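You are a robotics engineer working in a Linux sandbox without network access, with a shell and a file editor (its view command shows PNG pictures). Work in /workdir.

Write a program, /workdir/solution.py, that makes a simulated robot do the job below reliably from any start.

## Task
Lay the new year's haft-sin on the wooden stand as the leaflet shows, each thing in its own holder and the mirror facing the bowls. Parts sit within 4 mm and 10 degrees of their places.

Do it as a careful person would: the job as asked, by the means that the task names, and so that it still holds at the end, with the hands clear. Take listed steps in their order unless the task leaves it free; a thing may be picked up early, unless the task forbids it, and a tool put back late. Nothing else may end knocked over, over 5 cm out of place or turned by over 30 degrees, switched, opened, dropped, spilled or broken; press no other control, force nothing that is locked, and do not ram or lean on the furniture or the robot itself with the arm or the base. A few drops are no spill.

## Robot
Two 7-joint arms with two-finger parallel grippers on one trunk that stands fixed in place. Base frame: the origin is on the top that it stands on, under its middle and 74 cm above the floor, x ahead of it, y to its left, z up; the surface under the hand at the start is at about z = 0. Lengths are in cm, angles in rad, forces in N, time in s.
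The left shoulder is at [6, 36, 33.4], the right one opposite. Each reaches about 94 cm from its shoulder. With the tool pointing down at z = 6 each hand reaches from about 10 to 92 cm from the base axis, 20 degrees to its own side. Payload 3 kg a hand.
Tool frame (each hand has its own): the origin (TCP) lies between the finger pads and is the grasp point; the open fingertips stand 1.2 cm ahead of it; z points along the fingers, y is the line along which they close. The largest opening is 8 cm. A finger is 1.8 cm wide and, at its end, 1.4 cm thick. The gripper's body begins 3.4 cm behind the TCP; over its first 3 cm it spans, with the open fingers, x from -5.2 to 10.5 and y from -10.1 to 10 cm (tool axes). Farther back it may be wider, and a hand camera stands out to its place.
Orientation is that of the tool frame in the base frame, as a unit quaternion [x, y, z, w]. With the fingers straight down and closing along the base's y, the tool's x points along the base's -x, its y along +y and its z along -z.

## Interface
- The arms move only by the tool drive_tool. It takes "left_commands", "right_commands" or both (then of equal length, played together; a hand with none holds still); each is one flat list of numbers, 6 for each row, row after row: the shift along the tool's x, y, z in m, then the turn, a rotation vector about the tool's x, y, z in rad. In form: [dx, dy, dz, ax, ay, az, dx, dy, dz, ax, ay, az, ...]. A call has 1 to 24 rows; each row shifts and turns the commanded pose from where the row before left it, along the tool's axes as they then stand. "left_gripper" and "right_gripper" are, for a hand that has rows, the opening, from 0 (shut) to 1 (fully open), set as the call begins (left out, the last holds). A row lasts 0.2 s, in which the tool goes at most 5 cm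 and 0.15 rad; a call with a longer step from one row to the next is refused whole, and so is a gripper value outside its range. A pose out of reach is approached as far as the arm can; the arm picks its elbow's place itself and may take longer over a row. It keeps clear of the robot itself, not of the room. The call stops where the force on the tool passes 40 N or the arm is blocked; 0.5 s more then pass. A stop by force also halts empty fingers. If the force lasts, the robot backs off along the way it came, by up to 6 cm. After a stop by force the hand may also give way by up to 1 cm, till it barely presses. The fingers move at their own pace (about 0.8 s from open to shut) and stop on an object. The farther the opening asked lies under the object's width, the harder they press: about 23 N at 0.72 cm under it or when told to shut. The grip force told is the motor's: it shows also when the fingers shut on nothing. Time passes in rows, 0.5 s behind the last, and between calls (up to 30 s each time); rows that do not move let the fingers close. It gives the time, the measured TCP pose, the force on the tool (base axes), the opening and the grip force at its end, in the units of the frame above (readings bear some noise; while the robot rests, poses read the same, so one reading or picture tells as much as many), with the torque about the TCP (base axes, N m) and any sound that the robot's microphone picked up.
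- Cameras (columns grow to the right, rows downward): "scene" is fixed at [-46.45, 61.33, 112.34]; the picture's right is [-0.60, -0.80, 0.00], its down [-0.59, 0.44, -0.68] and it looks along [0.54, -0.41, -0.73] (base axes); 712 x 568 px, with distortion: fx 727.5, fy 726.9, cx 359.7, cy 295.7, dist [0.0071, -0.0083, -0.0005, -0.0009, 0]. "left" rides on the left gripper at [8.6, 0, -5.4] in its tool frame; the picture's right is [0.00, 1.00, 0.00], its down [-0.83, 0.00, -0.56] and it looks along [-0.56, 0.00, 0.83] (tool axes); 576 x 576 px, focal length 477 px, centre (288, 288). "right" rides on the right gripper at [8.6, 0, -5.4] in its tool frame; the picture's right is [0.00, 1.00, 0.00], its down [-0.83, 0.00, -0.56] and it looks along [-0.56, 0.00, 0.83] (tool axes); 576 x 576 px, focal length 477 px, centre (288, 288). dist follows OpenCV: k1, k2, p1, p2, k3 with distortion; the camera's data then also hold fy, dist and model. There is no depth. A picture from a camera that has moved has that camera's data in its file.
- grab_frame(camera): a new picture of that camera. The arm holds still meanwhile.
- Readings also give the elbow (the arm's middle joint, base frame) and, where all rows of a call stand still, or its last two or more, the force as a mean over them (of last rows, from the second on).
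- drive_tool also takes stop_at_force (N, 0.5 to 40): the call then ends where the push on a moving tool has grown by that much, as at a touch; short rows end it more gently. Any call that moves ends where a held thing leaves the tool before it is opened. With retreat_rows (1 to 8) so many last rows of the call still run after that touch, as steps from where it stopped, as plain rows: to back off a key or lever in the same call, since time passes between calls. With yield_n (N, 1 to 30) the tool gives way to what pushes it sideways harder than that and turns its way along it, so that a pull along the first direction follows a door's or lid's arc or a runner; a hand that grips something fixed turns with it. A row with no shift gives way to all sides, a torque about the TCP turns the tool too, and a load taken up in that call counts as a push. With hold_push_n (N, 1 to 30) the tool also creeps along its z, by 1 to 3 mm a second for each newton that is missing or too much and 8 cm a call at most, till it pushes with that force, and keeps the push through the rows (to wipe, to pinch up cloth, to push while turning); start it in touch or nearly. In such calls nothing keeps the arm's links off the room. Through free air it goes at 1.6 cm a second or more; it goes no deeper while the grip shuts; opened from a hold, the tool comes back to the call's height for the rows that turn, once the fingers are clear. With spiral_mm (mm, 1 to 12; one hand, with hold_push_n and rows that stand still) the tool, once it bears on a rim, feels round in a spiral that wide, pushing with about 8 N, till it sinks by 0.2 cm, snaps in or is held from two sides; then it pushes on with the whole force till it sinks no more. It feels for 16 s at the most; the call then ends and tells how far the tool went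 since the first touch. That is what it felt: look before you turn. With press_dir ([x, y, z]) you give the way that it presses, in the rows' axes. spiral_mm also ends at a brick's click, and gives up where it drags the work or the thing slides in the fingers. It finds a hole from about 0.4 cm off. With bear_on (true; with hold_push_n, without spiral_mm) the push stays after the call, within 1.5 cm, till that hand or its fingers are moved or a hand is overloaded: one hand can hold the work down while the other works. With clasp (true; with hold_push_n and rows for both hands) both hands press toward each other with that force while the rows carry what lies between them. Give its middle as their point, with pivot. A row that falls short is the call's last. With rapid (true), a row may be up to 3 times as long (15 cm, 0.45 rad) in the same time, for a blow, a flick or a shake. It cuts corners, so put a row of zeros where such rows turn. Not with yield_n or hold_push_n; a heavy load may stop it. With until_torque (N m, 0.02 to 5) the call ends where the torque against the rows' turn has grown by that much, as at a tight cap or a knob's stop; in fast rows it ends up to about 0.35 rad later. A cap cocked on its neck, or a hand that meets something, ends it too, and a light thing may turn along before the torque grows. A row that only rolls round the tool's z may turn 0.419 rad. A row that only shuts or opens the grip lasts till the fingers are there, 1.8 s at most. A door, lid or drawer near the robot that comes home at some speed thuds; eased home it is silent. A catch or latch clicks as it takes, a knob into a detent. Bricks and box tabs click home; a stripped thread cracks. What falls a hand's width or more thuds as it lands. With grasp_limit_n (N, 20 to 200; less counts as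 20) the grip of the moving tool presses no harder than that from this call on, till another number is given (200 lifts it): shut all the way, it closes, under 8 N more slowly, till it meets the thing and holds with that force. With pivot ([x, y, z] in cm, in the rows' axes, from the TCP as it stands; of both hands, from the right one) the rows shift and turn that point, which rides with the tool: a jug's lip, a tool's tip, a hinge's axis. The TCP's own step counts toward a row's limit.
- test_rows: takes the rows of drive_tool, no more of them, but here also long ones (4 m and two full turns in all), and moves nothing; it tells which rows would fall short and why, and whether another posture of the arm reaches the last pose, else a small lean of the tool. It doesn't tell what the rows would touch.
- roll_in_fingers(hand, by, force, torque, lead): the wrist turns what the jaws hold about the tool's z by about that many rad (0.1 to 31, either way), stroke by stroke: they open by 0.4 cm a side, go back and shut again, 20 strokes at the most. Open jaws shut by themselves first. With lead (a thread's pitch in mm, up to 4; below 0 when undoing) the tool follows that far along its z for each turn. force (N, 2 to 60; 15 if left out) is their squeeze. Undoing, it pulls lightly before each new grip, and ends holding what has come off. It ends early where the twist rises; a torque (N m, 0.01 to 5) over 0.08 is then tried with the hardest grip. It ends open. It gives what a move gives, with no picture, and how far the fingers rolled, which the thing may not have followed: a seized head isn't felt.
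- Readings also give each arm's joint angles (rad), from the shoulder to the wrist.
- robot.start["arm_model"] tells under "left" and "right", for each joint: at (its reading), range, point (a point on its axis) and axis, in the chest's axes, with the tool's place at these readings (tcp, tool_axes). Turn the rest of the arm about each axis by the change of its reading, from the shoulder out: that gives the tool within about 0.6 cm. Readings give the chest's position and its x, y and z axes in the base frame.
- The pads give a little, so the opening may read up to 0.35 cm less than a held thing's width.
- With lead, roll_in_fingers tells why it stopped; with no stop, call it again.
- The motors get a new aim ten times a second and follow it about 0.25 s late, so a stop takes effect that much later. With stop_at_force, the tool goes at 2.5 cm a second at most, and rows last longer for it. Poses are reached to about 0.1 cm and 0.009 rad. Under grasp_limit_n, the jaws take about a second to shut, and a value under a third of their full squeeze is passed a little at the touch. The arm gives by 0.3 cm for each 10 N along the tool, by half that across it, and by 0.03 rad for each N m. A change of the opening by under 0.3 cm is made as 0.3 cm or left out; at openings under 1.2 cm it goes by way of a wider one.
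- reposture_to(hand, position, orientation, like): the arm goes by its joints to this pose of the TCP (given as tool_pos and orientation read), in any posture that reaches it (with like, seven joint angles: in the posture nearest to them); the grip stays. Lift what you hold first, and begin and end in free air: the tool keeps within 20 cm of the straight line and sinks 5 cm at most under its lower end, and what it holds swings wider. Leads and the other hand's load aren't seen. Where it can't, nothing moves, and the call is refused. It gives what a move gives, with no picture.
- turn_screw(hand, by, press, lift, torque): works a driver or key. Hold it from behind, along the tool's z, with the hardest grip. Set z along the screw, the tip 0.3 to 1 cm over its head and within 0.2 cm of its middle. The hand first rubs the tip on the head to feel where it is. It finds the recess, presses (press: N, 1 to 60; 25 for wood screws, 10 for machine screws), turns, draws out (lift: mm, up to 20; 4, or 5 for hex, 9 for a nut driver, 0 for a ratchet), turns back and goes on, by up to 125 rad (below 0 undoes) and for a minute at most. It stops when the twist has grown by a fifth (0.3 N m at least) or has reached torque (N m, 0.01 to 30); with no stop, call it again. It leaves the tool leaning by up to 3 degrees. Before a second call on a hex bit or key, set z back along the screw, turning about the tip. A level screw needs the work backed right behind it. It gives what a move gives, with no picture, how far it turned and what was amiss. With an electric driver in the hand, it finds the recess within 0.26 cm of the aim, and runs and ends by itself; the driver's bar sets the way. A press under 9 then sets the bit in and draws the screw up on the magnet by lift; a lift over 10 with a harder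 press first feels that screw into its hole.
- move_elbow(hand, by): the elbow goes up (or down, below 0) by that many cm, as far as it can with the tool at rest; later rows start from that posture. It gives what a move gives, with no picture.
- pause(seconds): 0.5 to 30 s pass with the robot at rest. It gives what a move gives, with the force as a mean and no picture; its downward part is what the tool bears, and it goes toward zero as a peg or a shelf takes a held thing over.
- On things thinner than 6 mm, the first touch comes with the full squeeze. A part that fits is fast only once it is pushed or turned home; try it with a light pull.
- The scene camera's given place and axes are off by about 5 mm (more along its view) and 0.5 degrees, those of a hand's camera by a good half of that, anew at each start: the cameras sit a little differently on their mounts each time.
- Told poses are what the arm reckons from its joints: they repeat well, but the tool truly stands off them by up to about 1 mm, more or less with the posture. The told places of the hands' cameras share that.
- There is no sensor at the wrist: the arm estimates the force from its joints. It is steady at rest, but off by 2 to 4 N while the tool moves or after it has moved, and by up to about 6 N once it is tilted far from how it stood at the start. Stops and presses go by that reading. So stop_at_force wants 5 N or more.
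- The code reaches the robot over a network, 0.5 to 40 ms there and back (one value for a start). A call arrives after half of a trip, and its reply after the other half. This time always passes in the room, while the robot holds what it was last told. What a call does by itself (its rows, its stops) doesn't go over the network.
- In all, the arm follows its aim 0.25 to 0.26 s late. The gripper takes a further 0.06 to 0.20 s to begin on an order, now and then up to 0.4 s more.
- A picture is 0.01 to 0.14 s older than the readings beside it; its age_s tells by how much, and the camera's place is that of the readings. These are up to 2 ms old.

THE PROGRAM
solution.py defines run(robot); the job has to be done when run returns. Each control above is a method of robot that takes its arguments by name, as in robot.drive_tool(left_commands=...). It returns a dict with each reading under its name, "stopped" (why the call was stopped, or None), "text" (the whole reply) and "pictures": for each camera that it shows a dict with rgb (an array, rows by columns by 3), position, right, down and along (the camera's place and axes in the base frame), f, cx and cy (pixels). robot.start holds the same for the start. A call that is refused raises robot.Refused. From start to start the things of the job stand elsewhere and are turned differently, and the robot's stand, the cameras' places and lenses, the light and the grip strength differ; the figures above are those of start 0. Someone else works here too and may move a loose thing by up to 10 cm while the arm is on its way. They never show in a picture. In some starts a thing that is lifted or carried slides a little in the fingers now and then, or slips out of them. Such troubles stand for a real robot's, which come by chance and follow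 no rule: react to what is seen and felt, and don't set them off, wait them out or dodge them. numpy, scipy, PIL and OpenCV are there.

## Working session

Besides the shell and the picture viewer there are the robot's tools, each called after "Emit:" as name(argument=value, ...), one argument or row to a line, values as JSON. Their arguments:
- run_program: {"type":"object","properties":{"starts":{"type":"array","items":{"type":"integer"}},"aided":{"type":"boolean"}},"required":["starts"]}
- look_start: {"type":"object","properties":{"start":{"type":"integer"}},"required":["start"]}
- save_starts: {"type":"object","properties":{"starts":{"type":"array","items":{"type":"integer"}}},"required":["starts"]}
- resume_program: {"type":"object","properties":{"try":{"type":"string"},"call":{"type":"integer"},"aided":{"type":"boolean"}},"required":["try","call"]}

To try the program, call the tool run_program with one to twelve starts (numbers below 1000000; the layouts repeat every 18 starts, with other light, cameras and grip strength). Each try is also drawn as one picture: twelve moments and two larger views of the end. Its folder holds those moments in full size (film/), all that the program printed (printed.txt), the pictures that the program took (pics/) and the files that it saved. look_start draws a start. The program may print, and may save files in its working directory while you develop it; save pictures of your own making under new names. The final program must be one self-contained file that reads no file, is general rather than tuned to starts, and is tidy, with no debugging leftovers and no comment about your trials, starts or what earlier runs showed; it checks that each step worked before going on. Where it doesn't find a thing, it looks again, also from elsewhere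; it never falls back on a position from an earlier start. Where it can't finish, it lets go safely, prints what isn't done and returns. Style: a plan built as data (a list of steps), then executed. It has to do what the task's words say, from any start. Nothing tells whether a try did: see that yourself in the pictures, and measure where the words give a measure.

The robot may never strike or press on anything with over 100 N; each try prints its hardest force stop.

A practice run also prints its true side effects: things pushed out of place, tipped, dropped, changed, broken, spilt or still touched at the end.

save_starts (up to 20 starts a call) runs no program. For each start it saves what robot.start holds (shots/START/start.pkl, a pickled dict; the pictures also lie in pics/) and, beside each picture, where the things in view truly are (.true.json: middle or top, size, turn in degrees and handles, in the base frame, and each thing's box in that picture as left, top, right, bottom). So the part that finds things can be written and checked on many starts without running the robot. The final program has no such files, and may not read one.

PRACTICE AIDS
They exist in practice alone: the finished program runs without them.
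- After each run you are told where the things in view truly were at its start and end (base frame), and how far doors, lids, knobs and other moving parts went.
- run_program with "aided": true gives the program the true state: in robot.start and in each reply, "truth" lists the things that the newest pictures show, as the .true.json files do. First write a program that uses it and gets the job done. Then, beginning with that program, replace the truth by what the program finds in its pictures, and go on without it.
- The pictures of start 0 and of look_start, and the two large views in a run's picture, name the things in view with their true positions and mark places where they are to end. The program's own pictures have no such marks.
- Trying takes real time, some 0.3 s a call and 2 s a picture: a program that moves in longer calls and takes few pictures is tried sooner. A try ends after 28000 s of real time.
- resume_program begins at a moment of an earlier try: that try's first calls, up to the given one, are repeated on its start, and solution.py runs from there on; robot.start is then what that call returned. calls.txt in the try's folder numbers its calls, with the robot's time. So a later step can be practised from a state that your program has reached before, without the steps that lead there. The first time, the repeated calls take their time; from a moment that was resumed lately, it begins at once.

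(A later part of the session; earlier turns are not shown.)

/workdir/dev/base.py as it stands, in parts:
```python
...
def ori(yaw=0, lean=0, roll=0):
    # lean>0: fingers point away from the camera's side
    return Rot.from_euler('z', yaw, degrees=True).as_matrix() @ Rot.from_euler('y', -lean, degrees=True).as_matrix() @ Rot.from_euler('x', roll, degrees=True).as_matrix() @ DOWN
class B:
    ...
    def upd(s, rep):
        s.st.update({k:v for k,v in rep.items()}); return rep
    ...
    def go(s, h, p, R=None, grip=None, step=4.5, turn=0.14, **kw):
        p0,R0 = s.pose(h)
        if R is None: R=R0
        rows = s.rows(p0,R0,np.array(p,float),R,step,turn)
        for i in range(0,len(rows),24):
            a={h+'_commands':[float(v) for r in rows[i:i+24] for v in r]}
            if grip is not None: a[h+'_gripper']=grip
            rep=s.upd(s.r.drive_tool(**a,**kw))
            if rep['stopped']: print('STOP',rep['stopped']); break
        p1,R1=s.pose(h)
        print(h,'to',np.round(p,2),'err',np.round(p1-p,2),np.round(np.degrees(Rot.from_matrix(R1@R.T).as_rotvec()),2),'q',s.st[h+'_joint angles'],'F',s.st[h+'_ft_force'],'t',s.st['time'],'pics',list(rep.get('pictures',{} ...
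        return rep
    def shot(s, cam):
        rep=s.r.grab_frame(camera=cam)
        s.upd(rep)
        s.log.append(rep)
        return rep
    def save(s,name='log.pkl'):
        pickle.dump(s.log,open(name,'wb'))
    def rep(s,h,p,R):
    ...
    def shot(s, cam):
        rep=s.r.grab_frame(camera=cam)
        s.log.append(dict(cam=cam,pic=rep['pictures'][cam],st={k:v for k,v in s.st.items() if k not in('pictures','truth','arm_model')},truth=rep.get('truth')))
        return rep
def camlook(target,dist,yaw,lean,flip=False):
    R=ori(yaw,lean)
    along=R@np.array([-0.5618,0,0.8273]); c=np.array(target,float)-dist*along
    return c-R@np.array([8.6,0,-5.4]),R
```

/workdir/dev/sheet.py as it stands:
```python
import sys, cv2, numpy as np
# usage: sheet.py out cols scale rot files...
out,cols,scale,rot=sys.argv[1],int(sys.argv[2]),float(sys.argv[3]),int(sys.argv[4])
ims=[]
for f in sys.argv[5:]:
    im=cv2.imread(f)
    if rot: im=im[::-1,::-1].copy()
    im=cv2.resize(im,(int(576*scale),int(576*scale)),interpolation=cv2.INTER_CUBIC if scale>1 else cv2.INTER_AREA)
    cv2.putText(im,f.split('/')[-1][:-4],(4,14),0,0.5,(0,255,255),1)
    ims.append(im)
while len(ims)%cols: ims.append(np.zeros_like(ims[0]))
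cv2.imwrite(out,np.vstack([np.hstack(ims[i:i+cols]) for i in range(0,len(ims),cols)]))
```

View /workdir/dev/a.png

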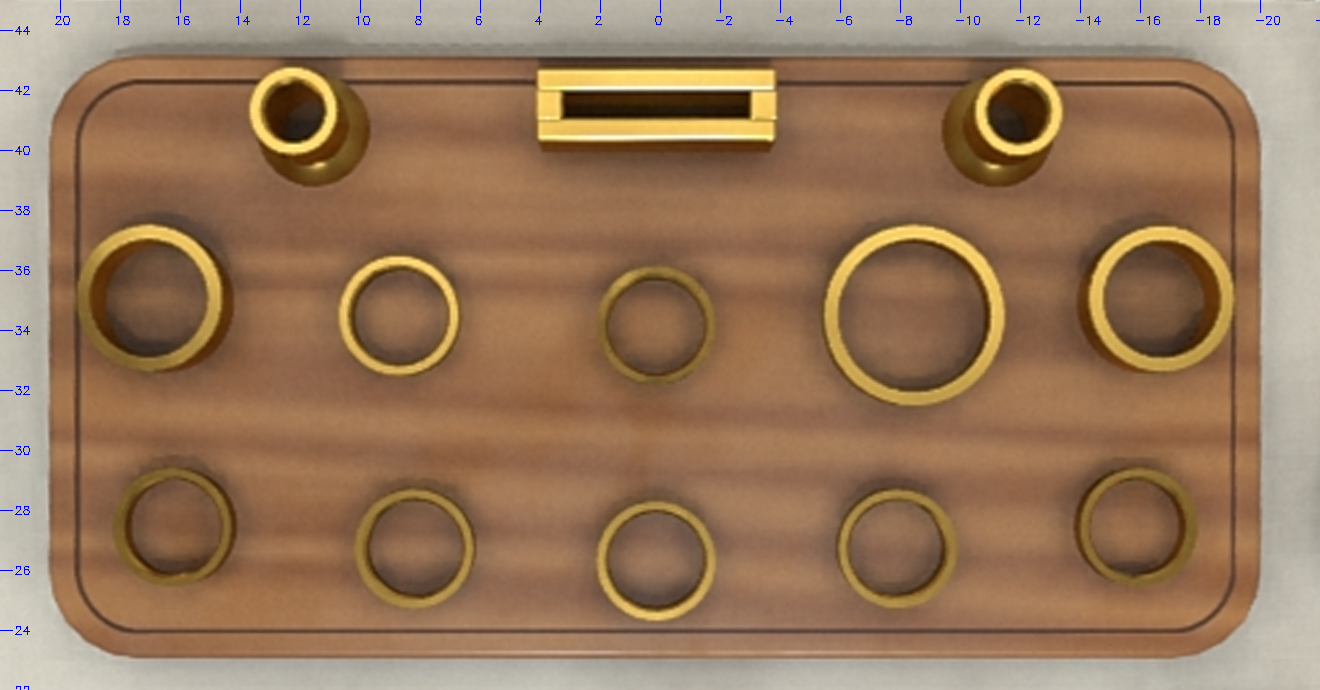

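```bash
cd /workdir; cat > dev/vis.py <<'E'
import numpy as np, cv2
from scipy.spatial.transform import Rotation as Rot
from scipy.optimize import least_squares
class View:
    def __init__(s,pic,fix=np.zeros(6)):
        s.pic=pic; s.f=pic['f']; s.c=np.array([pic['cx'],pic['cy']])-0.5
        s.A0=np.array([pic['right'],pic['down'],pic['along']]).T; s.C0=np.array(pic['position'])
        s.log=cv2.GaussianBlur(np.log(pic['rgb'].astype('f4')+20),(0,0),0.7); s.set(fix)
        s.free=np.ones(s.log.shape[:2],'f4'); s.free[405:,:135]=0; s.free[405:,445:]=0
    def set(s,fix):
        s.C=s.C0+s.A0@fix[:3]; s.A=s.A0@Rot.from_rotvec(fix[3:]).as_matrix()
    def proj(s,X):
        Q=(X-s.C)@s.A
        return Q[...,:2]/Q[...,2:]*s.f+s.c
    def at(s,im,uv):
        uv=uv.astype('f4'); return cv2.remap(im,uv[...,0],uv[...,1],cv2.INTER_LINEAR)
    def hull(s,X,step=4):
        uv=s.proj(X); i=cv2.convexHull(uv.astype('f4'),returnPoints=False)[:,0]; i=np.r_[i,i[0]]
        d=np.diff(uv[i],axis=0); l=np.linalg.norm(d,axis=1); cum=np.r_[0,np.cumsum(l)]
        t=np.arange(step/2,cum[-1],step); k=np.searchsorted(cum,t,'right')-1; w=((t-cum[k])/l[k])[:,None]
        n=np.c_[d[k,1],-d[k,0]]/l[k,None]
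        return i[k],i[k+1],w,n
    def match(s,uv,n,reach):
        o=np.arange(-reach-1,reach+1.01,0.5)
        P=uv[:,None]+o[None,:,None]*n[:,None]
        prof=s.at(s.log,P); g=np.linalg.norm(prof[:,2:]-prof[:,:-2],axis=2); o=o[1:-1]
        peak=(g[:,1:-1]>=g[:,:-2])&(g[:,1:-1]>g[:,2:])
        k=np.argmax(g[:,1:-1]*peak*np.exp(-.5*(o[1:-1]/reach*1.5)**2),1)+1; r=np.arange(len(uv))
        a,b,c=g[r,k-1],g[r,k],g[r,k+1]
        off=o[k]+0.25*(a-c)/np.minimum(a-2*b+c,-1e-6)
        ok=peak[r,k-1]&(b>0.04)&(s.at(s.free,P).min(1)>.99)
        return uv+off[:,None]*n,ok
ANG=np.linspace(0,2*np.pi,64,endpoint=False)
def circ(x,y,z,r): return np.c_[x+r*np.cos(ANG),y+r*np.sin(ANG),z+0*ANG]
def lathe(x,y,prof): return np.vstack([circ(x,y,z,r) for r,z in prof])
def bundle(views,make,p,setv,reaches,verbose=True,step=4):
    # make(p) -> list of point sets; setv(p) sets the views' fixes
    for reach in reaches:
        setv(p); sets=make(p); M=[]
        off=np.cumsum([0]+[len(x) for x in sets])
        for v in views:
            I,J,W,N=[],[],[],[]
            for o,X in zip(off,sets):
                if ((X-v.C)@v.A[:,2]).min()<2: continue
                i,j,w,n=v.hull(X,step); I.append(i+o);J.append(j+o);W.append(w);N.append(n)
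            I,J,W,N=map(np.concatenate,(I,J,W,N)); X=np.vstack(sets)
            q,ok=v.match(v.proj(X[I])*(1-W)+v.proj(X[J])*W,N,reach)
            M.append((I[ok],J[ok],W[ok],N[ok],q[ok]))
        def res(p,split=False):
            setv(p); X=np.vstack(make(p))
            r=[((v.proj(X[I])*(1-W)+v.proj(X[J])*W-q)*N).sum(1) for v,(I,J,W,N,q) in zip(views,M)]
            return r if split else np.concatenate(r+[(p-p0)*0.3])
        p0=p.copy()
        p=least_squares(res,p,loss='cauchy',f_scale=reach/4,max_nfev=8,x_scale='jac').x
    if verbose: print('med abs res',[round(float(np.median(abs(r))),2) if len(r) else None for r in res(p,True)])
    setv(p); return p
def draw(v,sets,scale=1,crop=None):
    im=cv2.resize(v.pic['rgb'][:,:,::-1],None,fx=scale,fy=scale,interpolation=cv2.INTER_CUBIC)
    for X in sets:
        i,j,w,n=v.hull(X,3); uv=v.proj(X[i])*(1-w)+v.proj(X[j])*w
        for u in ((uv+.5)*scale-.5): cv2.circle(im,(int(round(u[0])),int(round(u[1]))),0 if scale<2 else 1,(255,0,255),-1)
    if crop is not None:
        uv=(v.proj(np.vstack(sets))*scale); c=(uv.min(0)+uv.max(0))/2
        im=cv2.getRectSubPix(im,(crop,crop),(float(int(c[0])),float(int(c[1]))))
    return im[::-1,::-1].copy()
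E
cat > dev/ba1.py <<'E'
import pickle,sys; sys.path.insert(0,'dev')
from vis import *
np.set_printoptions(precision=3,suppress=True,linewidth=150)
for s in range(4):
    d=pickle.load(open(f'shots/{s}/start.pkl','rb'))
    for h in ('left','right'):
        p=d['pictures'][h];R=Rot.from_quat(d[h+'_orientation']).as_matrix(); print(R.T@(p['position']-d[h+'_tool_pos']),R.T@p['along'],end=' ')
    print()
L=pickle.load(open('runs/004_start12/log.pkl','rb'))[:12]
V=[View(l['pic']) for l in L]
rings=np.array([[35,16.4,3.2,2.35,1.85],[34.5,8.6,2.3,2,1.65],[34.2,0,2.3,2,1.65],[34.5,-8.6,2.6,3,2.55],[35,-16.4,3.2,2.35,1.85],
 [27.5,16,2.3,2,1.65],[26.8,8,2.3,2,1.65],[26.4,0,2.3,2,1.65],[26.8,-8,2.3,2,1.65],[27.5,-16,2.3,2,1.65],[40.8,11.5,4.2,1.35,.95],[40.8,-11.5,4.2,1.35,.95]])
def rectp(x,y,z,a,b): return np.array([[x+i*a,y+j*b,z] for i,j in((1,1),(1,-1),(-1,-1),(-1,1))])
def sets(r,sl):
    o=[]
    for x,y,z,a,b in r: o+=[circ(x,y,z,a),circ(x,y,z,b)]
    return o+[rectp(*sl[:3],*sl[3:5]),rectp(*sl[:3],*sl[5:7])]
sl=np.array([41,0,3.6,1.15,3.8,.45,3.05])
def setv(p):
    for i,v in enumerate(V): v.set(p[:6] if i<6 else p[6:12])
p=bundle(V,lambda p:sets(rings,sl),np.zeros(12),setv,[10,8,6,4,3]); print(p)
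mk=lambda p:sets(p[12:72].reshape(12,5),p[72:])
p=bundle(V,mk,np.r_[p,rings.ravel(),sl],setv,[4,3,2,2,1.5,1.5],step=5)
print(p[:12]); print(p[12:72].reshape(12,5)); print(p[72:])
np.save('dev/ba1.npy',p)
cv2.imwrite('dev/a.png',np.hstack([draw(V[i],mk(p),1.5) for i in (1,8)]))
E
time python3 dev/ba1.py
```

```text
[ 8.62   0.067 -5.45 ] [-0.563 -0.001  0.827] [ 8.61  0.02 -5.53] [-0.562 -0.     0.827] 
[ 8.639  0.05  -5.437] [-0.561 -0.     0.828] [ 8.6   0.04 -5.51] [-0.561  0.     0.828] 
[ 8.62  0.04 -5.43] [-0.561  0.     0.828] [ 8.59  0.   -5.54] [-0.562 -0.     0.827] 
[ 8.618  0.041 -5.454] [-0.561  0.     0.828] [ 8.61   0.033 -5.5  ] [-0.562  0.001  0.827] 
med abs res [0.54, 0.86, 0.67, 1.17, 0.64, 1.01, 1.03, 0.8, 0.75, 0.71, 0.74, 0.82]
[-0.163 -0.144  0.109 -0.004  0.     0.     0.009  0.006  0.041  0.012  0.001 -0.009]
med abs res [0.33, 0.18, 0.19, 0.31, 0.63, 0.3, 0.66, 0.25, 0.32, 0.43, 0.76, 0.48]
[-0.038  0.14  -0.153  0.003 -0.003  0.001  0.203  0.13  -0.201  0.014 -0.005 -0.008]
[[ 35.02   16.553   3.216   2.364   1.933]
 [ 34.503   8.52    2.589   1.963   1.684]
 [ 34.152   0.013   2.689   1.956   1.681]
 [ 34.438  -8.483   2.88    2.961   2.527]
 [ 34.927 -16.482   3.295   2.36    1.924]
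 [ 27.514  16.094   2.565   1.965   1.698]
 [ 26.785   8.052   2.631   1.959   1.693]
 [ 26.35    0.027   2.725   1.963   1.686]
 [ 26.745  -7.977   2.682   1.958   1.679]
 [ 27.433 -15.974   2.697   1.957   1.676]
 [ 40.792  11.519   4.325   1.353   0.988]
 [ 40.74  -11.478   4.357   1.369   1.018]]
[41.161  0.007  3.65   1.144  3.828  0.45   3.022]
real	0m12.816s
user	0m22.458s
sys	0m0.312s
```

View /workdir/dev/a.png

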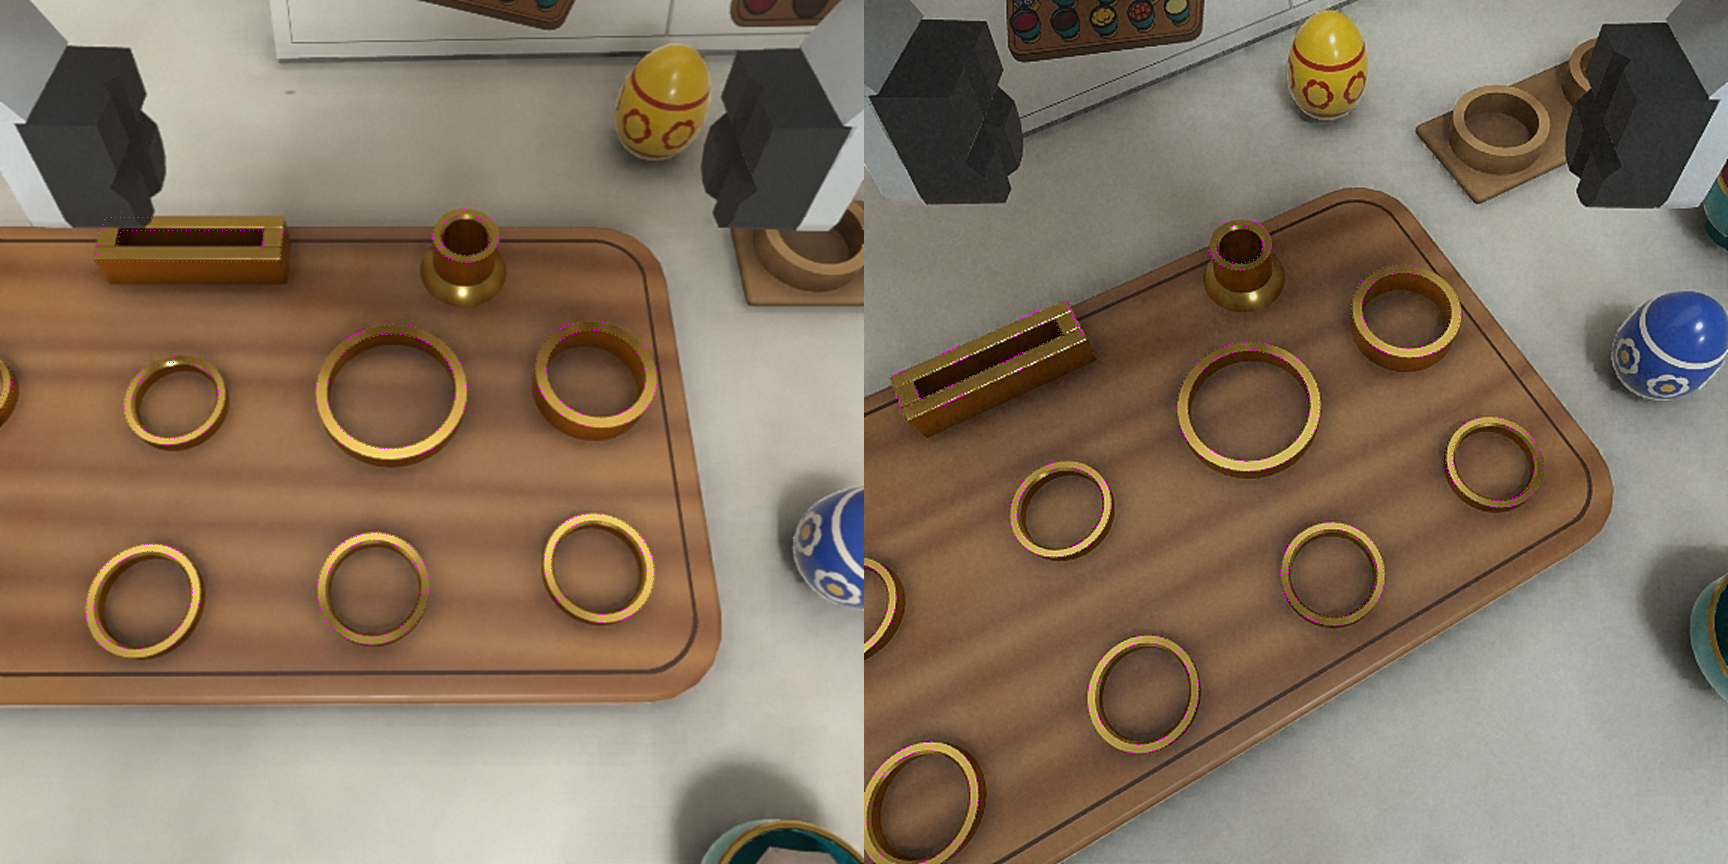

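```bash
cd /workdir
cat > solution.py <<'E'
import sys; sys.path.insert(0,'/workdir/dev')
from base import *
def run(robot):
    b=B(robot)
    b.go('left',[40,40,38],ori(0)); b.go('right',[40,-30,38],ori(0))
    def look(h,tgt,d,yaw,lean):
        p,R=camlook(tgt,d,yaw,lean)
        if b.rep(h,p,R): b.upd(robot.pause(seconds=.5)); b.shot(h)
    def grip(h,g):
        r=b.upd(robot.drive_tool(**{h+'_commands':[0]*6,h+'_gripper':g})); print('grip',b.st[h+'_finger_gap'],b.st[h+'_grasp_force'],b.st['time'])
    look('right',(49.9,-21.3,2.7),16,0,0); look('right',(49.9,-21.3,2.7),16,90,10);look('right',(49.9,-21.3,2.7),16,90,-30)
    b.go('right',[40,-20,35])
    look('right',(10.1,-1.2,4),22,170,0); b.go('right',[30,-10,35])
    look('right',(16.8,-20.5,3),20,-120,0); b.go('right',[35,-20,35])
    b.rep('right',[40,-30,38],ori(0))
    for name,p,z,yaw in [('samanu',(29.3,29.1),3.3,0),('apple',(32.4,43.1),3.0,0),('mirror',(55.1,20.1),15.2,-111),('candle',(50.0,15.2),9.3,-21)]:
        R=ori(yaw); b.rep('left',[*p,30],R); grip('left',1)
        b.go('left',[*p,z+9],R); b.upd(robot.pause(seconds=.5)); b.shot('left')
        b.go('left',[*p,z+1],R); b.go('left',[*p,z],R,stop_at_force=8); b.shot('left')
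        grip('left',0); b.shot('left')
        b.go('left',[*p,z+3],R,step=1.5); b.go('left',[*p,32],R); b.go('left',[45,15,32],ori(0)); b.upd(robot.pause(seconds=.5)); b.shot('left')
        zc=32-z/2
        look('right',(45,15,zc),30 if z>5 else 24,90,56)
        b.go('left',[45,15,32],ori(-90)); b.upd(robot.pause(seconds=.5)); b.shot('right')
        b.rep('right',[40,-25,38],ori(0))
        b.go('left',[*p,32],R); b.go('left',[*p,z+2.5],R); b.go('left',[*p,z-.5],R,stop_at_force=6); b.shot('left')
        grip('left',1 if z<5 else .4); b.go('left',[*p,30],R)
    b.save()
E
```

```text
(no output)
```

Emit:
run_program(
  starts=[12],
  aided=true,
)

```text
start 12: the program ran to its end; ended at 177 s after 133 calls; force stops 0; side effects: none; picture: runs/005_start12/film.png
truly, at the start (base frame, cm): sumac bowl middle [32.4, -35.2, 2.3], turned -35.0 degrees; samanu bowl middle [29.3, 29.1, 2.0], turned -13.0 degrees; coin bowl middle [38.7, -46.6, 2.0], turned 133.0 degrees; oleaster bowl middle [9.9, 8.1, 2.4], turned 2.0 degrees; garlic bowl middle [16.8, -20.5, 2.9], turned 62.0 degrees; wheatgrass bowl middle [10.1, -1.2, 4.4], turned -75.0 degrees; small apple middle [32.4, 43.1, 2.6], turned -139.0 degrees; brass mirror middle [55.1, 20.1, 9.1], turned -111.0 degrees; red taper candle middle [54.7, 27.3, 6.3], turned -111.0 degrees; blue wooden egg middle [28.1, -25.6, 2.7], turned 16.0 degrees; red taper candle middle [50.0, 15.2, 6.3], turned -111.0 degrees; yellow wooden egg middle [49.9, -21.3, 2.7], turned 15.0 degrees; leaflet middle [65.9, -22.5, 13.3], turned -88.0 degrees; egg rest middle [43.0, -31.5, 1.0], turned -90.0 degrees; candle holder middle [53.5, 20.8, 1.4], turned -111.0 degrees; wooden stand middle [33.2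, 0.0, 2.1], turned -90.0 degrees
truly, at the end (base frame, cm): sumac bowl middle [32.4, -35.2, 2.3], turned -35.0 degrees; samanu bowl middle [29.3, 29.1, 2.0], turned -13.0 degrees; coin bowl middle [38.7, -46.6, 2.0], turned 133.0 degrees; oleaster bowl middle [9.9, 8.1, 2.4], turned 2.0 degrees; garlic bowl middle [16.8, -20.5, 2.9], turned 62.0 degrees; wheatgrass bowl middle [10.1, -1.2, 4.4], turned -75.0 degrees; small apple middle [32.3, 43.1, 2.6], turned -143.0 degrees; brass mirror middle [56.1, 19.8, 9.1], turned -111.0 degrees; red taper candle middle [54.6, 27.3, 6.3], turned -111.0 degrees; blue wooden egg middle [28.1, -25.6, 2.7], turned 16.0 degrees; red taper candle middle [49.9, 15.2, 6.3], turned -111.0 degrees; yellow wooden egg middle [49.9, -21.3, 2.7], turned 15.0 degrees; candle holder middle [53.4, 20.8, 1.4], turned -111.0 degrees; wooden stand middle [33.2, 0.0, 2.1], turned -90.0 degrees; egg rest middle [43.0, -31.5, 1.0], turned -90.0 degrees; leaflet middle [65.9, -22.5, 13.3], turned -88.0 degrees
, -1.627] F [-0.3, -0.8, -0.9] t 141.3 pics []
left rep [50.  15.2 30. ] ikerr 0.00 err [-0.02  0.    0.03] want [ 0.43 -0.14  0.01  2.32  0.    0.96  0.07] q [0.435, -0.143, 0.007, 2.32, 0.002, 0.969, 0.077] t 144.4 None
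grip 7.98 0.0 145.8
left to [50.  15.2 18.3] err [ 0.13 -0.02  0.  ] [ 0.11 -0.02  0.27] q [0.428, 0.059, 0.014, 2.429, -0.005, 0.654, 0.082] F [-0.3, 1.0, 1.5] t 146.9 pics []
left to [50.  15.2 10.3] err [ 0.04 -0.06 -0.03] [-0.32  0.18 -0.43] q [0.419, 0.25, 0.023, 2.443, 0.002, 0.449, 0.066] F [0.3, 0.1, 2.0] t 148.8 pics []
left to [50.  15.2  9.3] err [0.   0.05 0.06] [ 0.16 -0.38  0.15] q [0.429, 0.272, 0.01, 2.445, -0.021, 0.419, 0.094] F [-0.3, -1.7, 2.1] t 149.7 pics []
grip 1.71 21.1 151.1
left to [50.  15.2 12.3] err [0.03 0.06 0.01] [0.13 0.09 0.13] q [0.424, 0.197, 0.016, 2.445, -0.01, 0.501, 0.086] F [-0.5, -0.9, -2.4] t 152.0 pics []
left to [50.  15.2 32. ] err [-0.06  0.1   0.06] [-0.23  0.04  0.15] q [0.408, -0.171, 0.03, 2.295, 0.01, 1.016, 0.068] F [-0.3, 0.4, 0.9] t 153.7 pics []
left to [45 15 32] err [ 0.05  0.   -0.02] [-0.23 -0.23 -0.46] q [0.394, -0.302, 0.094, 2.431, 0.035, 1.005, 0.457] F [0.8, -2.1, 1.0] t 154.8 pics []
right rep [45.  -5.7 31.4] ikerr 0.00 err [-0.01 -0.02 -0.03] want [ 0.47 -0.23 -0.01  2.53  1.35  0.86 -2.08] q [0.487, -0.229, -0.026, 2.532, 1.342, 0.862, -2.072] t 159.9 None
left to [45 15 32] err [-0.03 -0.03 -0.11] [ 0.16  0.   -0.08] q [0.578, -0.3, -0.079, 2.429, -0.031, 1.012, -1.054] F [-0.8, -1.1, 0.6] t 163.8 pics []
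right rep [ 40 -25  38] ikerr 0.00 err [ 0.01 -0.02  0.  ] want [ 0.3  -0.63  0.01  2.54  0.01  1.23  0.31] q [0.288, -0.632, 0.019, 2.543, 0.019, 1.23, 0.298] t 168.9 None
left to [50.  15.2 32. ] err [0.04 0.04 0.04] [ 0.02  0.11 -0.43] q [0.424, -0.166, 0.016, 2.292, 0.003, 1.018, 0.063] F [-2.2, 0.5, 0.5] t 171.2 pics []
left to [50.  15.2 11.8] err [-0.02 -0.03 -0.02] [-0.23  0.04  0.02] q [0.414, 0.209, 0.028, 2.447, -0.007, 0.485, 0.08] F [-1.0, -1.4, 2.4] t 172.7 pics []
STOP stopped in row 1 (left hand): the force on the tool changed by as much as was asked; the commanded pose now lies on the row's line, as far along as the tool got
left to [50.  15.2  8.8] err [0.02 0.02 0.52] [-0.23  0.04  0.02] q [0.469, 0.274, -0.026, 2.442, 0.024, 0.426, 0.056] F [0.5, -0.9, 1.4] t 174.6 pics []
grip 3.23 0.2 175.6
left to [50.  15.2 30. ] err [-0.1   0.12 -0.03] [-0.15 -0.2   0.49] q [0.464, -0.148, -0.023, 2.33, -0.003, 0.958, 0.086] F [-1.6, 0.2, 1.4] t 177.1 pics []
```

```bash
cd /workdir; grep -E "^grip|STOP|REFUSED" runs/005_start12/printed.txt | cut -c1-110; grep -A1 STOP runs/005_start12/printed.txt | grep ' to ' | cut -c1-70;  P=runs/005_start12/pics; F=($(ls $P/*.png | tail -n +4)); echo ${#F[@]}; python3 dev/sheet.py dev/a.png 7 0.48 1 ${F[@]:5:28}; python3 dev/sheet.py dev/b.png 5 0.6 1 ${F[@]:0:5}
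```

```text
grip 8.02 0.1 35.1
grip 0.0 16.6 41.1
grip 7.98 0.0 64.6
grip 7.98 0.1 68.4
grip 5.36 20.7 75.7
STOP stopped in row 1 (left hand): the force on the tool changed by as much as was asked; the commanded pose n
grip 7.98 0.1 102.8
grip 7.98 0.0 108.5
grip 0.8 21.0 114.2
STOP stopped in row 1 (left hand): the force on the tool changed by as much as was asked; the commanded pose n
grip 3.19 0.1 140.0
grip 7.98 0.0 145.8
grip 1.71 21.1 151.1
STOP stopped in row 1 (left hand): the force on the tool changed by as much as was asked; the commanded pose n
grip 3.23 0.2 175.6
left to [32.4 43.1  2.5] err [0.06 0.01 0.41] [-0.23  0.34 -0.11] q [-
left to [55.1 20.1 14.7] err [-0.06 -0.01  0.44] [-0.06  0.09  0.06] q
left to [50.  15.2  8.8] err [0.02 0.02 0.52] [-0.23  0.04  0.02] q [0
33
```

View /workdir/dev/a.png

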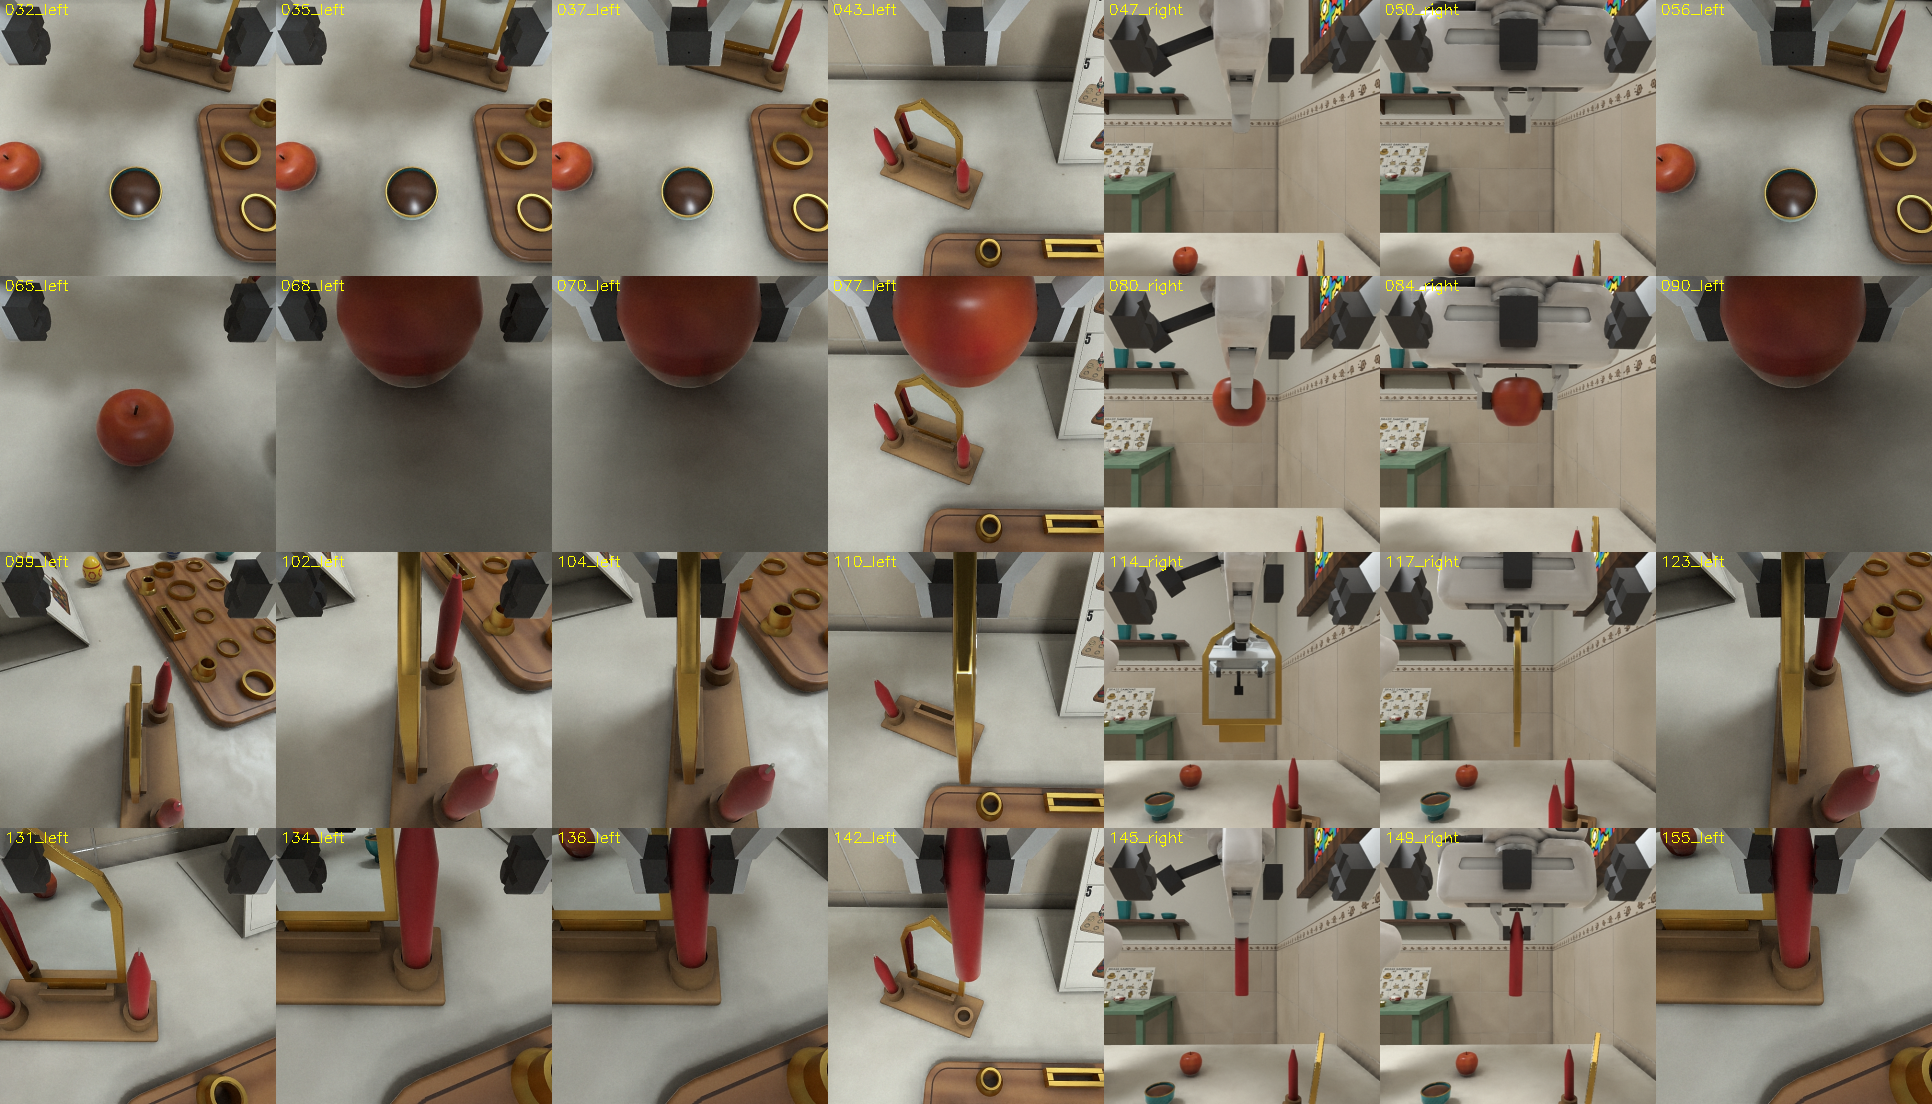

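View /workdir/dev/b.png

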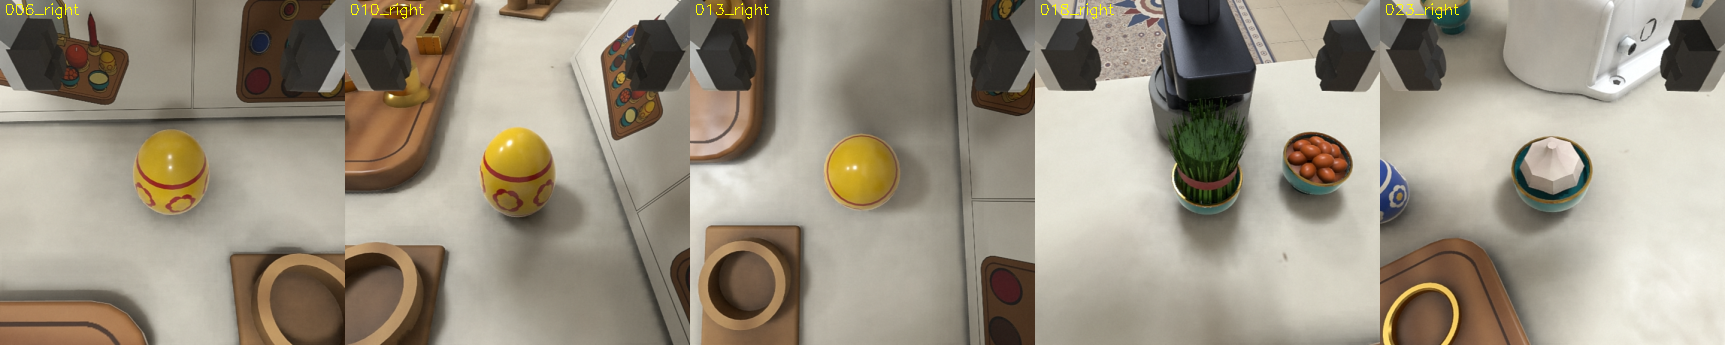

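```bash
cd /workdir
cat > dev/ba2.py <<'E'
import pickle,sys; sys.path.insert(0,'dev')
from vis import *
np.set_printoptions(precision=2,suppress=True,linewidth=150)
fx=np.load('dev/ba1.npy'); FX={'right':fx[:6],'left':fx[6:12]}
A=pickle.load(open('runs/004_start12/log.pkl','rb')); Bq=pickle.load(open('runs/005_start12/log.pkl','rb'))
vw=lambda l:View(l['pic'],FX[l['cam']])
def ortho(v,c,ux,w,h,s):
    U,W=np.meshgrid(np.arange(-w,w,1/s),np.arange(h[1],h[0],-1/s))
    P=np.array(c)+U[...,None]*np.array(ux)+W[...,None]*np.array([0,0,1.])
    im=cv2.remap(v.pic['rgb'][:,:,::-1],*v.proj(P).astype('f4').transpose(2,0,1),cv2.INTER_CUBIC)
    for u in range(-int(w),int(w)+1):
        for z in range(int(h[0]),int(h[1])+1): cv2.circle(im,(int((u+w)*s),int((h[1]-z)*s)),2 if u==0 or z%5==0 else 1,(255,0,0),-1)
    return im
ims=[ortho(vw(Bq[23]),[45,15,32-15.2],[1,0,0],6,(0,18),36),ortho(vw(Bq[24]),[45,15,32-15.2],[1,0,0],2,(0,18),36),ortho(vw(Bq[31]),[45,15,32-9.3],[1,0,0],2,(0,13.5),48)]
v=vw(Bq[23]); d=np.array([29.3,29.1,0])-v.C; ux=np.array([d[1],-d[0],0])/np.hypot(d[0],d[1])
v2=vw(A[17]); 
c=np.vstack([ortho(vw(Bq[17]),[45,15,29],[1,0,0],4,(-1,7),40.5),ortho(v,[29.3,29.1,0],ux,4,(-2,6),40.5)])
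ims.append(c); print([i.shape for i in ims])
cv2.imwrite('dev/a.png',np.hstack([i[:648] for i in ims]))
E
python3 dev/ba2.py
```

```text
[(648, 432, 3), (648, 144, 3), (648, 192, 3), (648, 324, 3)]
```

View /workdir/dev/a.png

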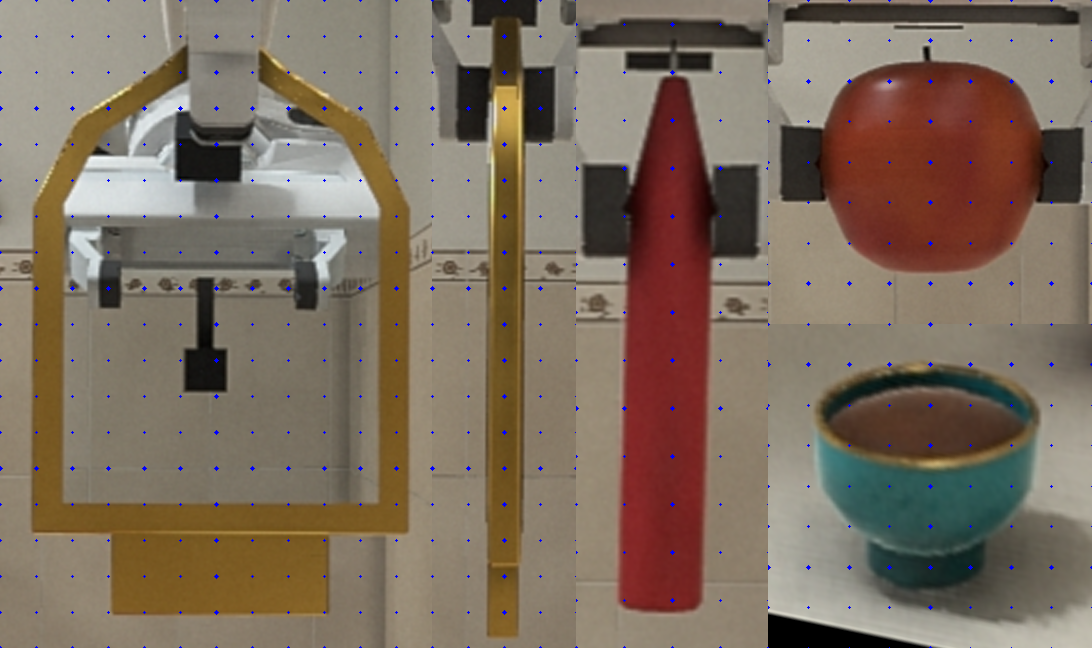

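```bash
cd /workdir; cat > dev/ba3.py <<'E'
import pickle,sys; sys.path.insert(0,'dev')
from vis import *
np.set_printoptions(precision=2,suppress=True,linewidth=150)
fx=np.load('dev/ba1.npy'); FX={'right':fx[:6],'left':fx[6:12]}
A=pickle.load(open('runs/004_start12/log.pkl','rb')); Bq=pickle.load(open('runs/005_start12/log.pkl','rb'))
vw=lambda l:View(l['pic'],FX[l['cam']])
ims=[]
def fit(name,items,shape,p,sc,reaches=(8,5,3,2,2,1.5)):
    # items: (view, x,y,z0); each view gets own small shift across its line of sight
    V=[i[0] for i in items]; n=len(p); off=np.zeros((len(V),2)); p=np.array(p,float)
    class W(View):
        def __init__(s,v,base): s.__dict__.update(v.__dict__); s.Cb=v.C-np.array(base); s.C=s.Cb.copy()
    Ws=[W(i[0],i[1:]) for i in items]
    def setv(q):
        for k,w in enumerate(Ws): w.C=w.Cb+w.A[:,:2]@(q[n+2*k:n+2*k+2]*0.05)
    q=bundle(Ws,lambda q:shape(q[:n]),np.r_[p,off.ravel()],setv,reaches,step=2)
    print(name,q[:n],'shifts',q[n:]*.05)
    for w,s in zip(Ws[:3],sc): ims.append(draw(w,shape(q[:n]),s,300))
    return q[:n]
ez=[0,.3,.8,1.5,2.3,3.2,4,4.7,5.2,5.45]
fit('egg',[(vw(Bq[i]),49.9,-21.3,0) for i in (0,1,2)]+[(vw(A[i]),49.9,-21.3,0) for i in (1,8,19)],lambda p:[lathe(0,0,zip(p,ez))],[.9,1.3,1.7,2,2.1,2.0,1.7,1.25,.7,.2],(1.8,1.8,1.8))
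az=[0,.3,.8,1.6,2.6,3.5,4.3,4.9,5.15]
fit('apple',[(vw(Bq[16]),45,15,29),(vw(Bq[17]),45,15,29),(vw(Bq[12]),32.4,43.1,0),(vw(A[15]),32.4,43.1,0)],lambda p:[lathe(0,0,zip(p,az))],[1.1,1.8,2.2,2.6,2.8,2.7,2.45,1.9,1.1],(2,2,1.5))
def bowl(p): return [lathe(0,0,[(p[0],p[1]),(p[2],1.6),(p[3],2.4),(p[4],3.2),(p[5],p[6])]),circ(0,0,p[6],p[5]),circ(0,0,3.6,p[7])]
fit('bowl',[(vw(Bq[23]),29.3,29.1,0),(vw(Bq[4]),16.8,-20.5,0),(vw(Bq[3]),9.9,8.1,0),(vw(Bq[24]),29.3,29.1,0),(vw(Bq[5]),29.3,29.1,0),(vw(A[15]),29.3,29.1,0),(vw(A[16]),9.9,8.1,0)],bowl,[1.6,.9,2.25,2.6,2.75,2.78,3.5,2.55],(3,1.8,2),(4,3,2,2,1.5))
def mir(p):
    o=[(p[0],p[1]),(p[0],p[2]),(p[3],p[4]),(p[5],15.3),(0,p[6])]
    return [np.array([[s*x,t,z] for x,z in o for s in(1,-1) for t in(-.4,.4)]),np.array([[s*p[7],t,z] for s in(1,-1) for t in(-p[8],p[8]) for z in(0,p[1])])]
fit('mirror',[(vw(Bq[23]),45,15,32-14.4)],mir,[5.2,2.3,11.4,4.1,13.5,1.8,16.6,3,.4],(1.0,),(4,3,2,1.5))
Rz=Rot.from_euler('z',-111,degrees=True).as_matrix()
fit('mirror2',[(vw(A[i]),55.1,20.1,.8) for i in(17,18,19,20)],lambda p:[mir(p)[0]@Rz.T],[5.2,2.3,11.4,4.1,13.5,1.8,16.6,3,.4],(1.0,1),(4,3,2,1.5))
fit('candle',[(vw(Bq[30]),45,15,32-8.5),(vw(Bq[26]),50,15.2,.8),(vw(A[17]),50,15.2,.8),(vw(A[18]),54.7,27.3,.8)],lambda p:[lathe(0,0,[(p[0],0),(p[0],p[1]),(p[2],p[3])])],[.88,8.5,.25,11],(1.2,),(4,3,2,1.5))
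while len(ims)%5: ims.append(0*ims[0])
cv2.imwrite('dev/a.png',np.vstack([np.hstack(ims[i:i+5]) for i in range(0,len(ims),5)]))
def tri(obs):
    M=np.zeros((3,3));b=np.zeros(3)
    for v,u,w,s in obs:
        d=v.A@np.array([(575.5-u/s-v.c[0])/v.f,(575.5-w/s-v.c[1])/v.f,1]); d/=np.linalg.norm(d); P=np.eye(3)-np.outer(d,d); M+=P;b+=P@v.C
    return np.linalg.solve(M,b)
def onz(v,u,w,s,z):
    d=v.A@np.array([(575.5-u/s-v.c[0])/v.f,(575.5-w/s-v.c[1])/v.f,1]); return v.C+d*(z-v.C[2])/d[2]
print('table far-left corner',onz(vw(A[12]),555,577,1.1,0),'far edge',onz(vw(A[18]),10,1475-1266,1.1,0),onz(vw(A[18]),440,1395-1266,1.1,0),'rear edge',onz(vw(A[16]),700-633,1070-633,1.1,0))
print('bracket corners',tri([(vw(A[16]),1018-633,940-633,1.1),(vw(Bq[3]),1254-1035,68,.6)]),tri([(vw(A[16]),980-633,988-633,1.1),(vw(Bq[3]),1176-1035,70,.6)]),'pole foot',tri([(vw(A[16]),925-633,905-633,1.1),(vw(Bq[3]),1201-1035,18,.6)]))
print('leaflet foot',onz(vw(A[17]),1840-1266,993-633,1.1,0),onz(vw(A[18]),580,1537-1266,1.1,0),onz(vw(A[18]),453,1397-1266,1.1,0))
print('base L',[onz(vw(A[15]),u,w-633,1.1,0) for u,w in((375,1020),(340,1055),(280,1066),(190,985))])
E
python3 dev/ba3.py
```

```text
Traceback (most recent call last):
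  File "/workdir/dev/ba3.py", line 21, in <module>
    fit('egg',[(vw(Bq[i]),49.9,-21.3,0) for i in (0,1,2)]+[(vw(A[i]),49.9,-21.3,0) for i in (1,8,19)],lambda p:[lathe(0,0,zip(p,ez))],[.9,1.3,1.7,2,2.1,2.0,1.7,1.25,.7,.2],(1.8,1.8,1.8))
    ~~~^^^^^^^^^^^^^^^^^^^^^^^^^^^^^^^^^^^^^^^^^^^^^^^^^^^^^^^^^^^^^^^^^^^^^^^^^^^^^^^^^^^^^^^^^^^^^^^^^^^^^^^^^^^^^^^^^^^^^^^^^^^^^^^^^^^^^^^^^^^^^^^^^^^^^^^^^^^^^^^^^^^^^^^^^^^^^^^^^^^
  File "/workdir/dev/ba3.py", line 16, in fit
    q=bundle(Ws,lambda q:shape(q[:n]),np.r_[p,off.ravel()],setv,reaches,step=2)
  File "/workdir/dev/vis.py", line 46, in bundle
    I,J,W,N=map(np.concatenate,(I,J,W,N)); X=np.vstack(sets)
    ^^^^^^^
ValueError: need at least one array to concatenate
```

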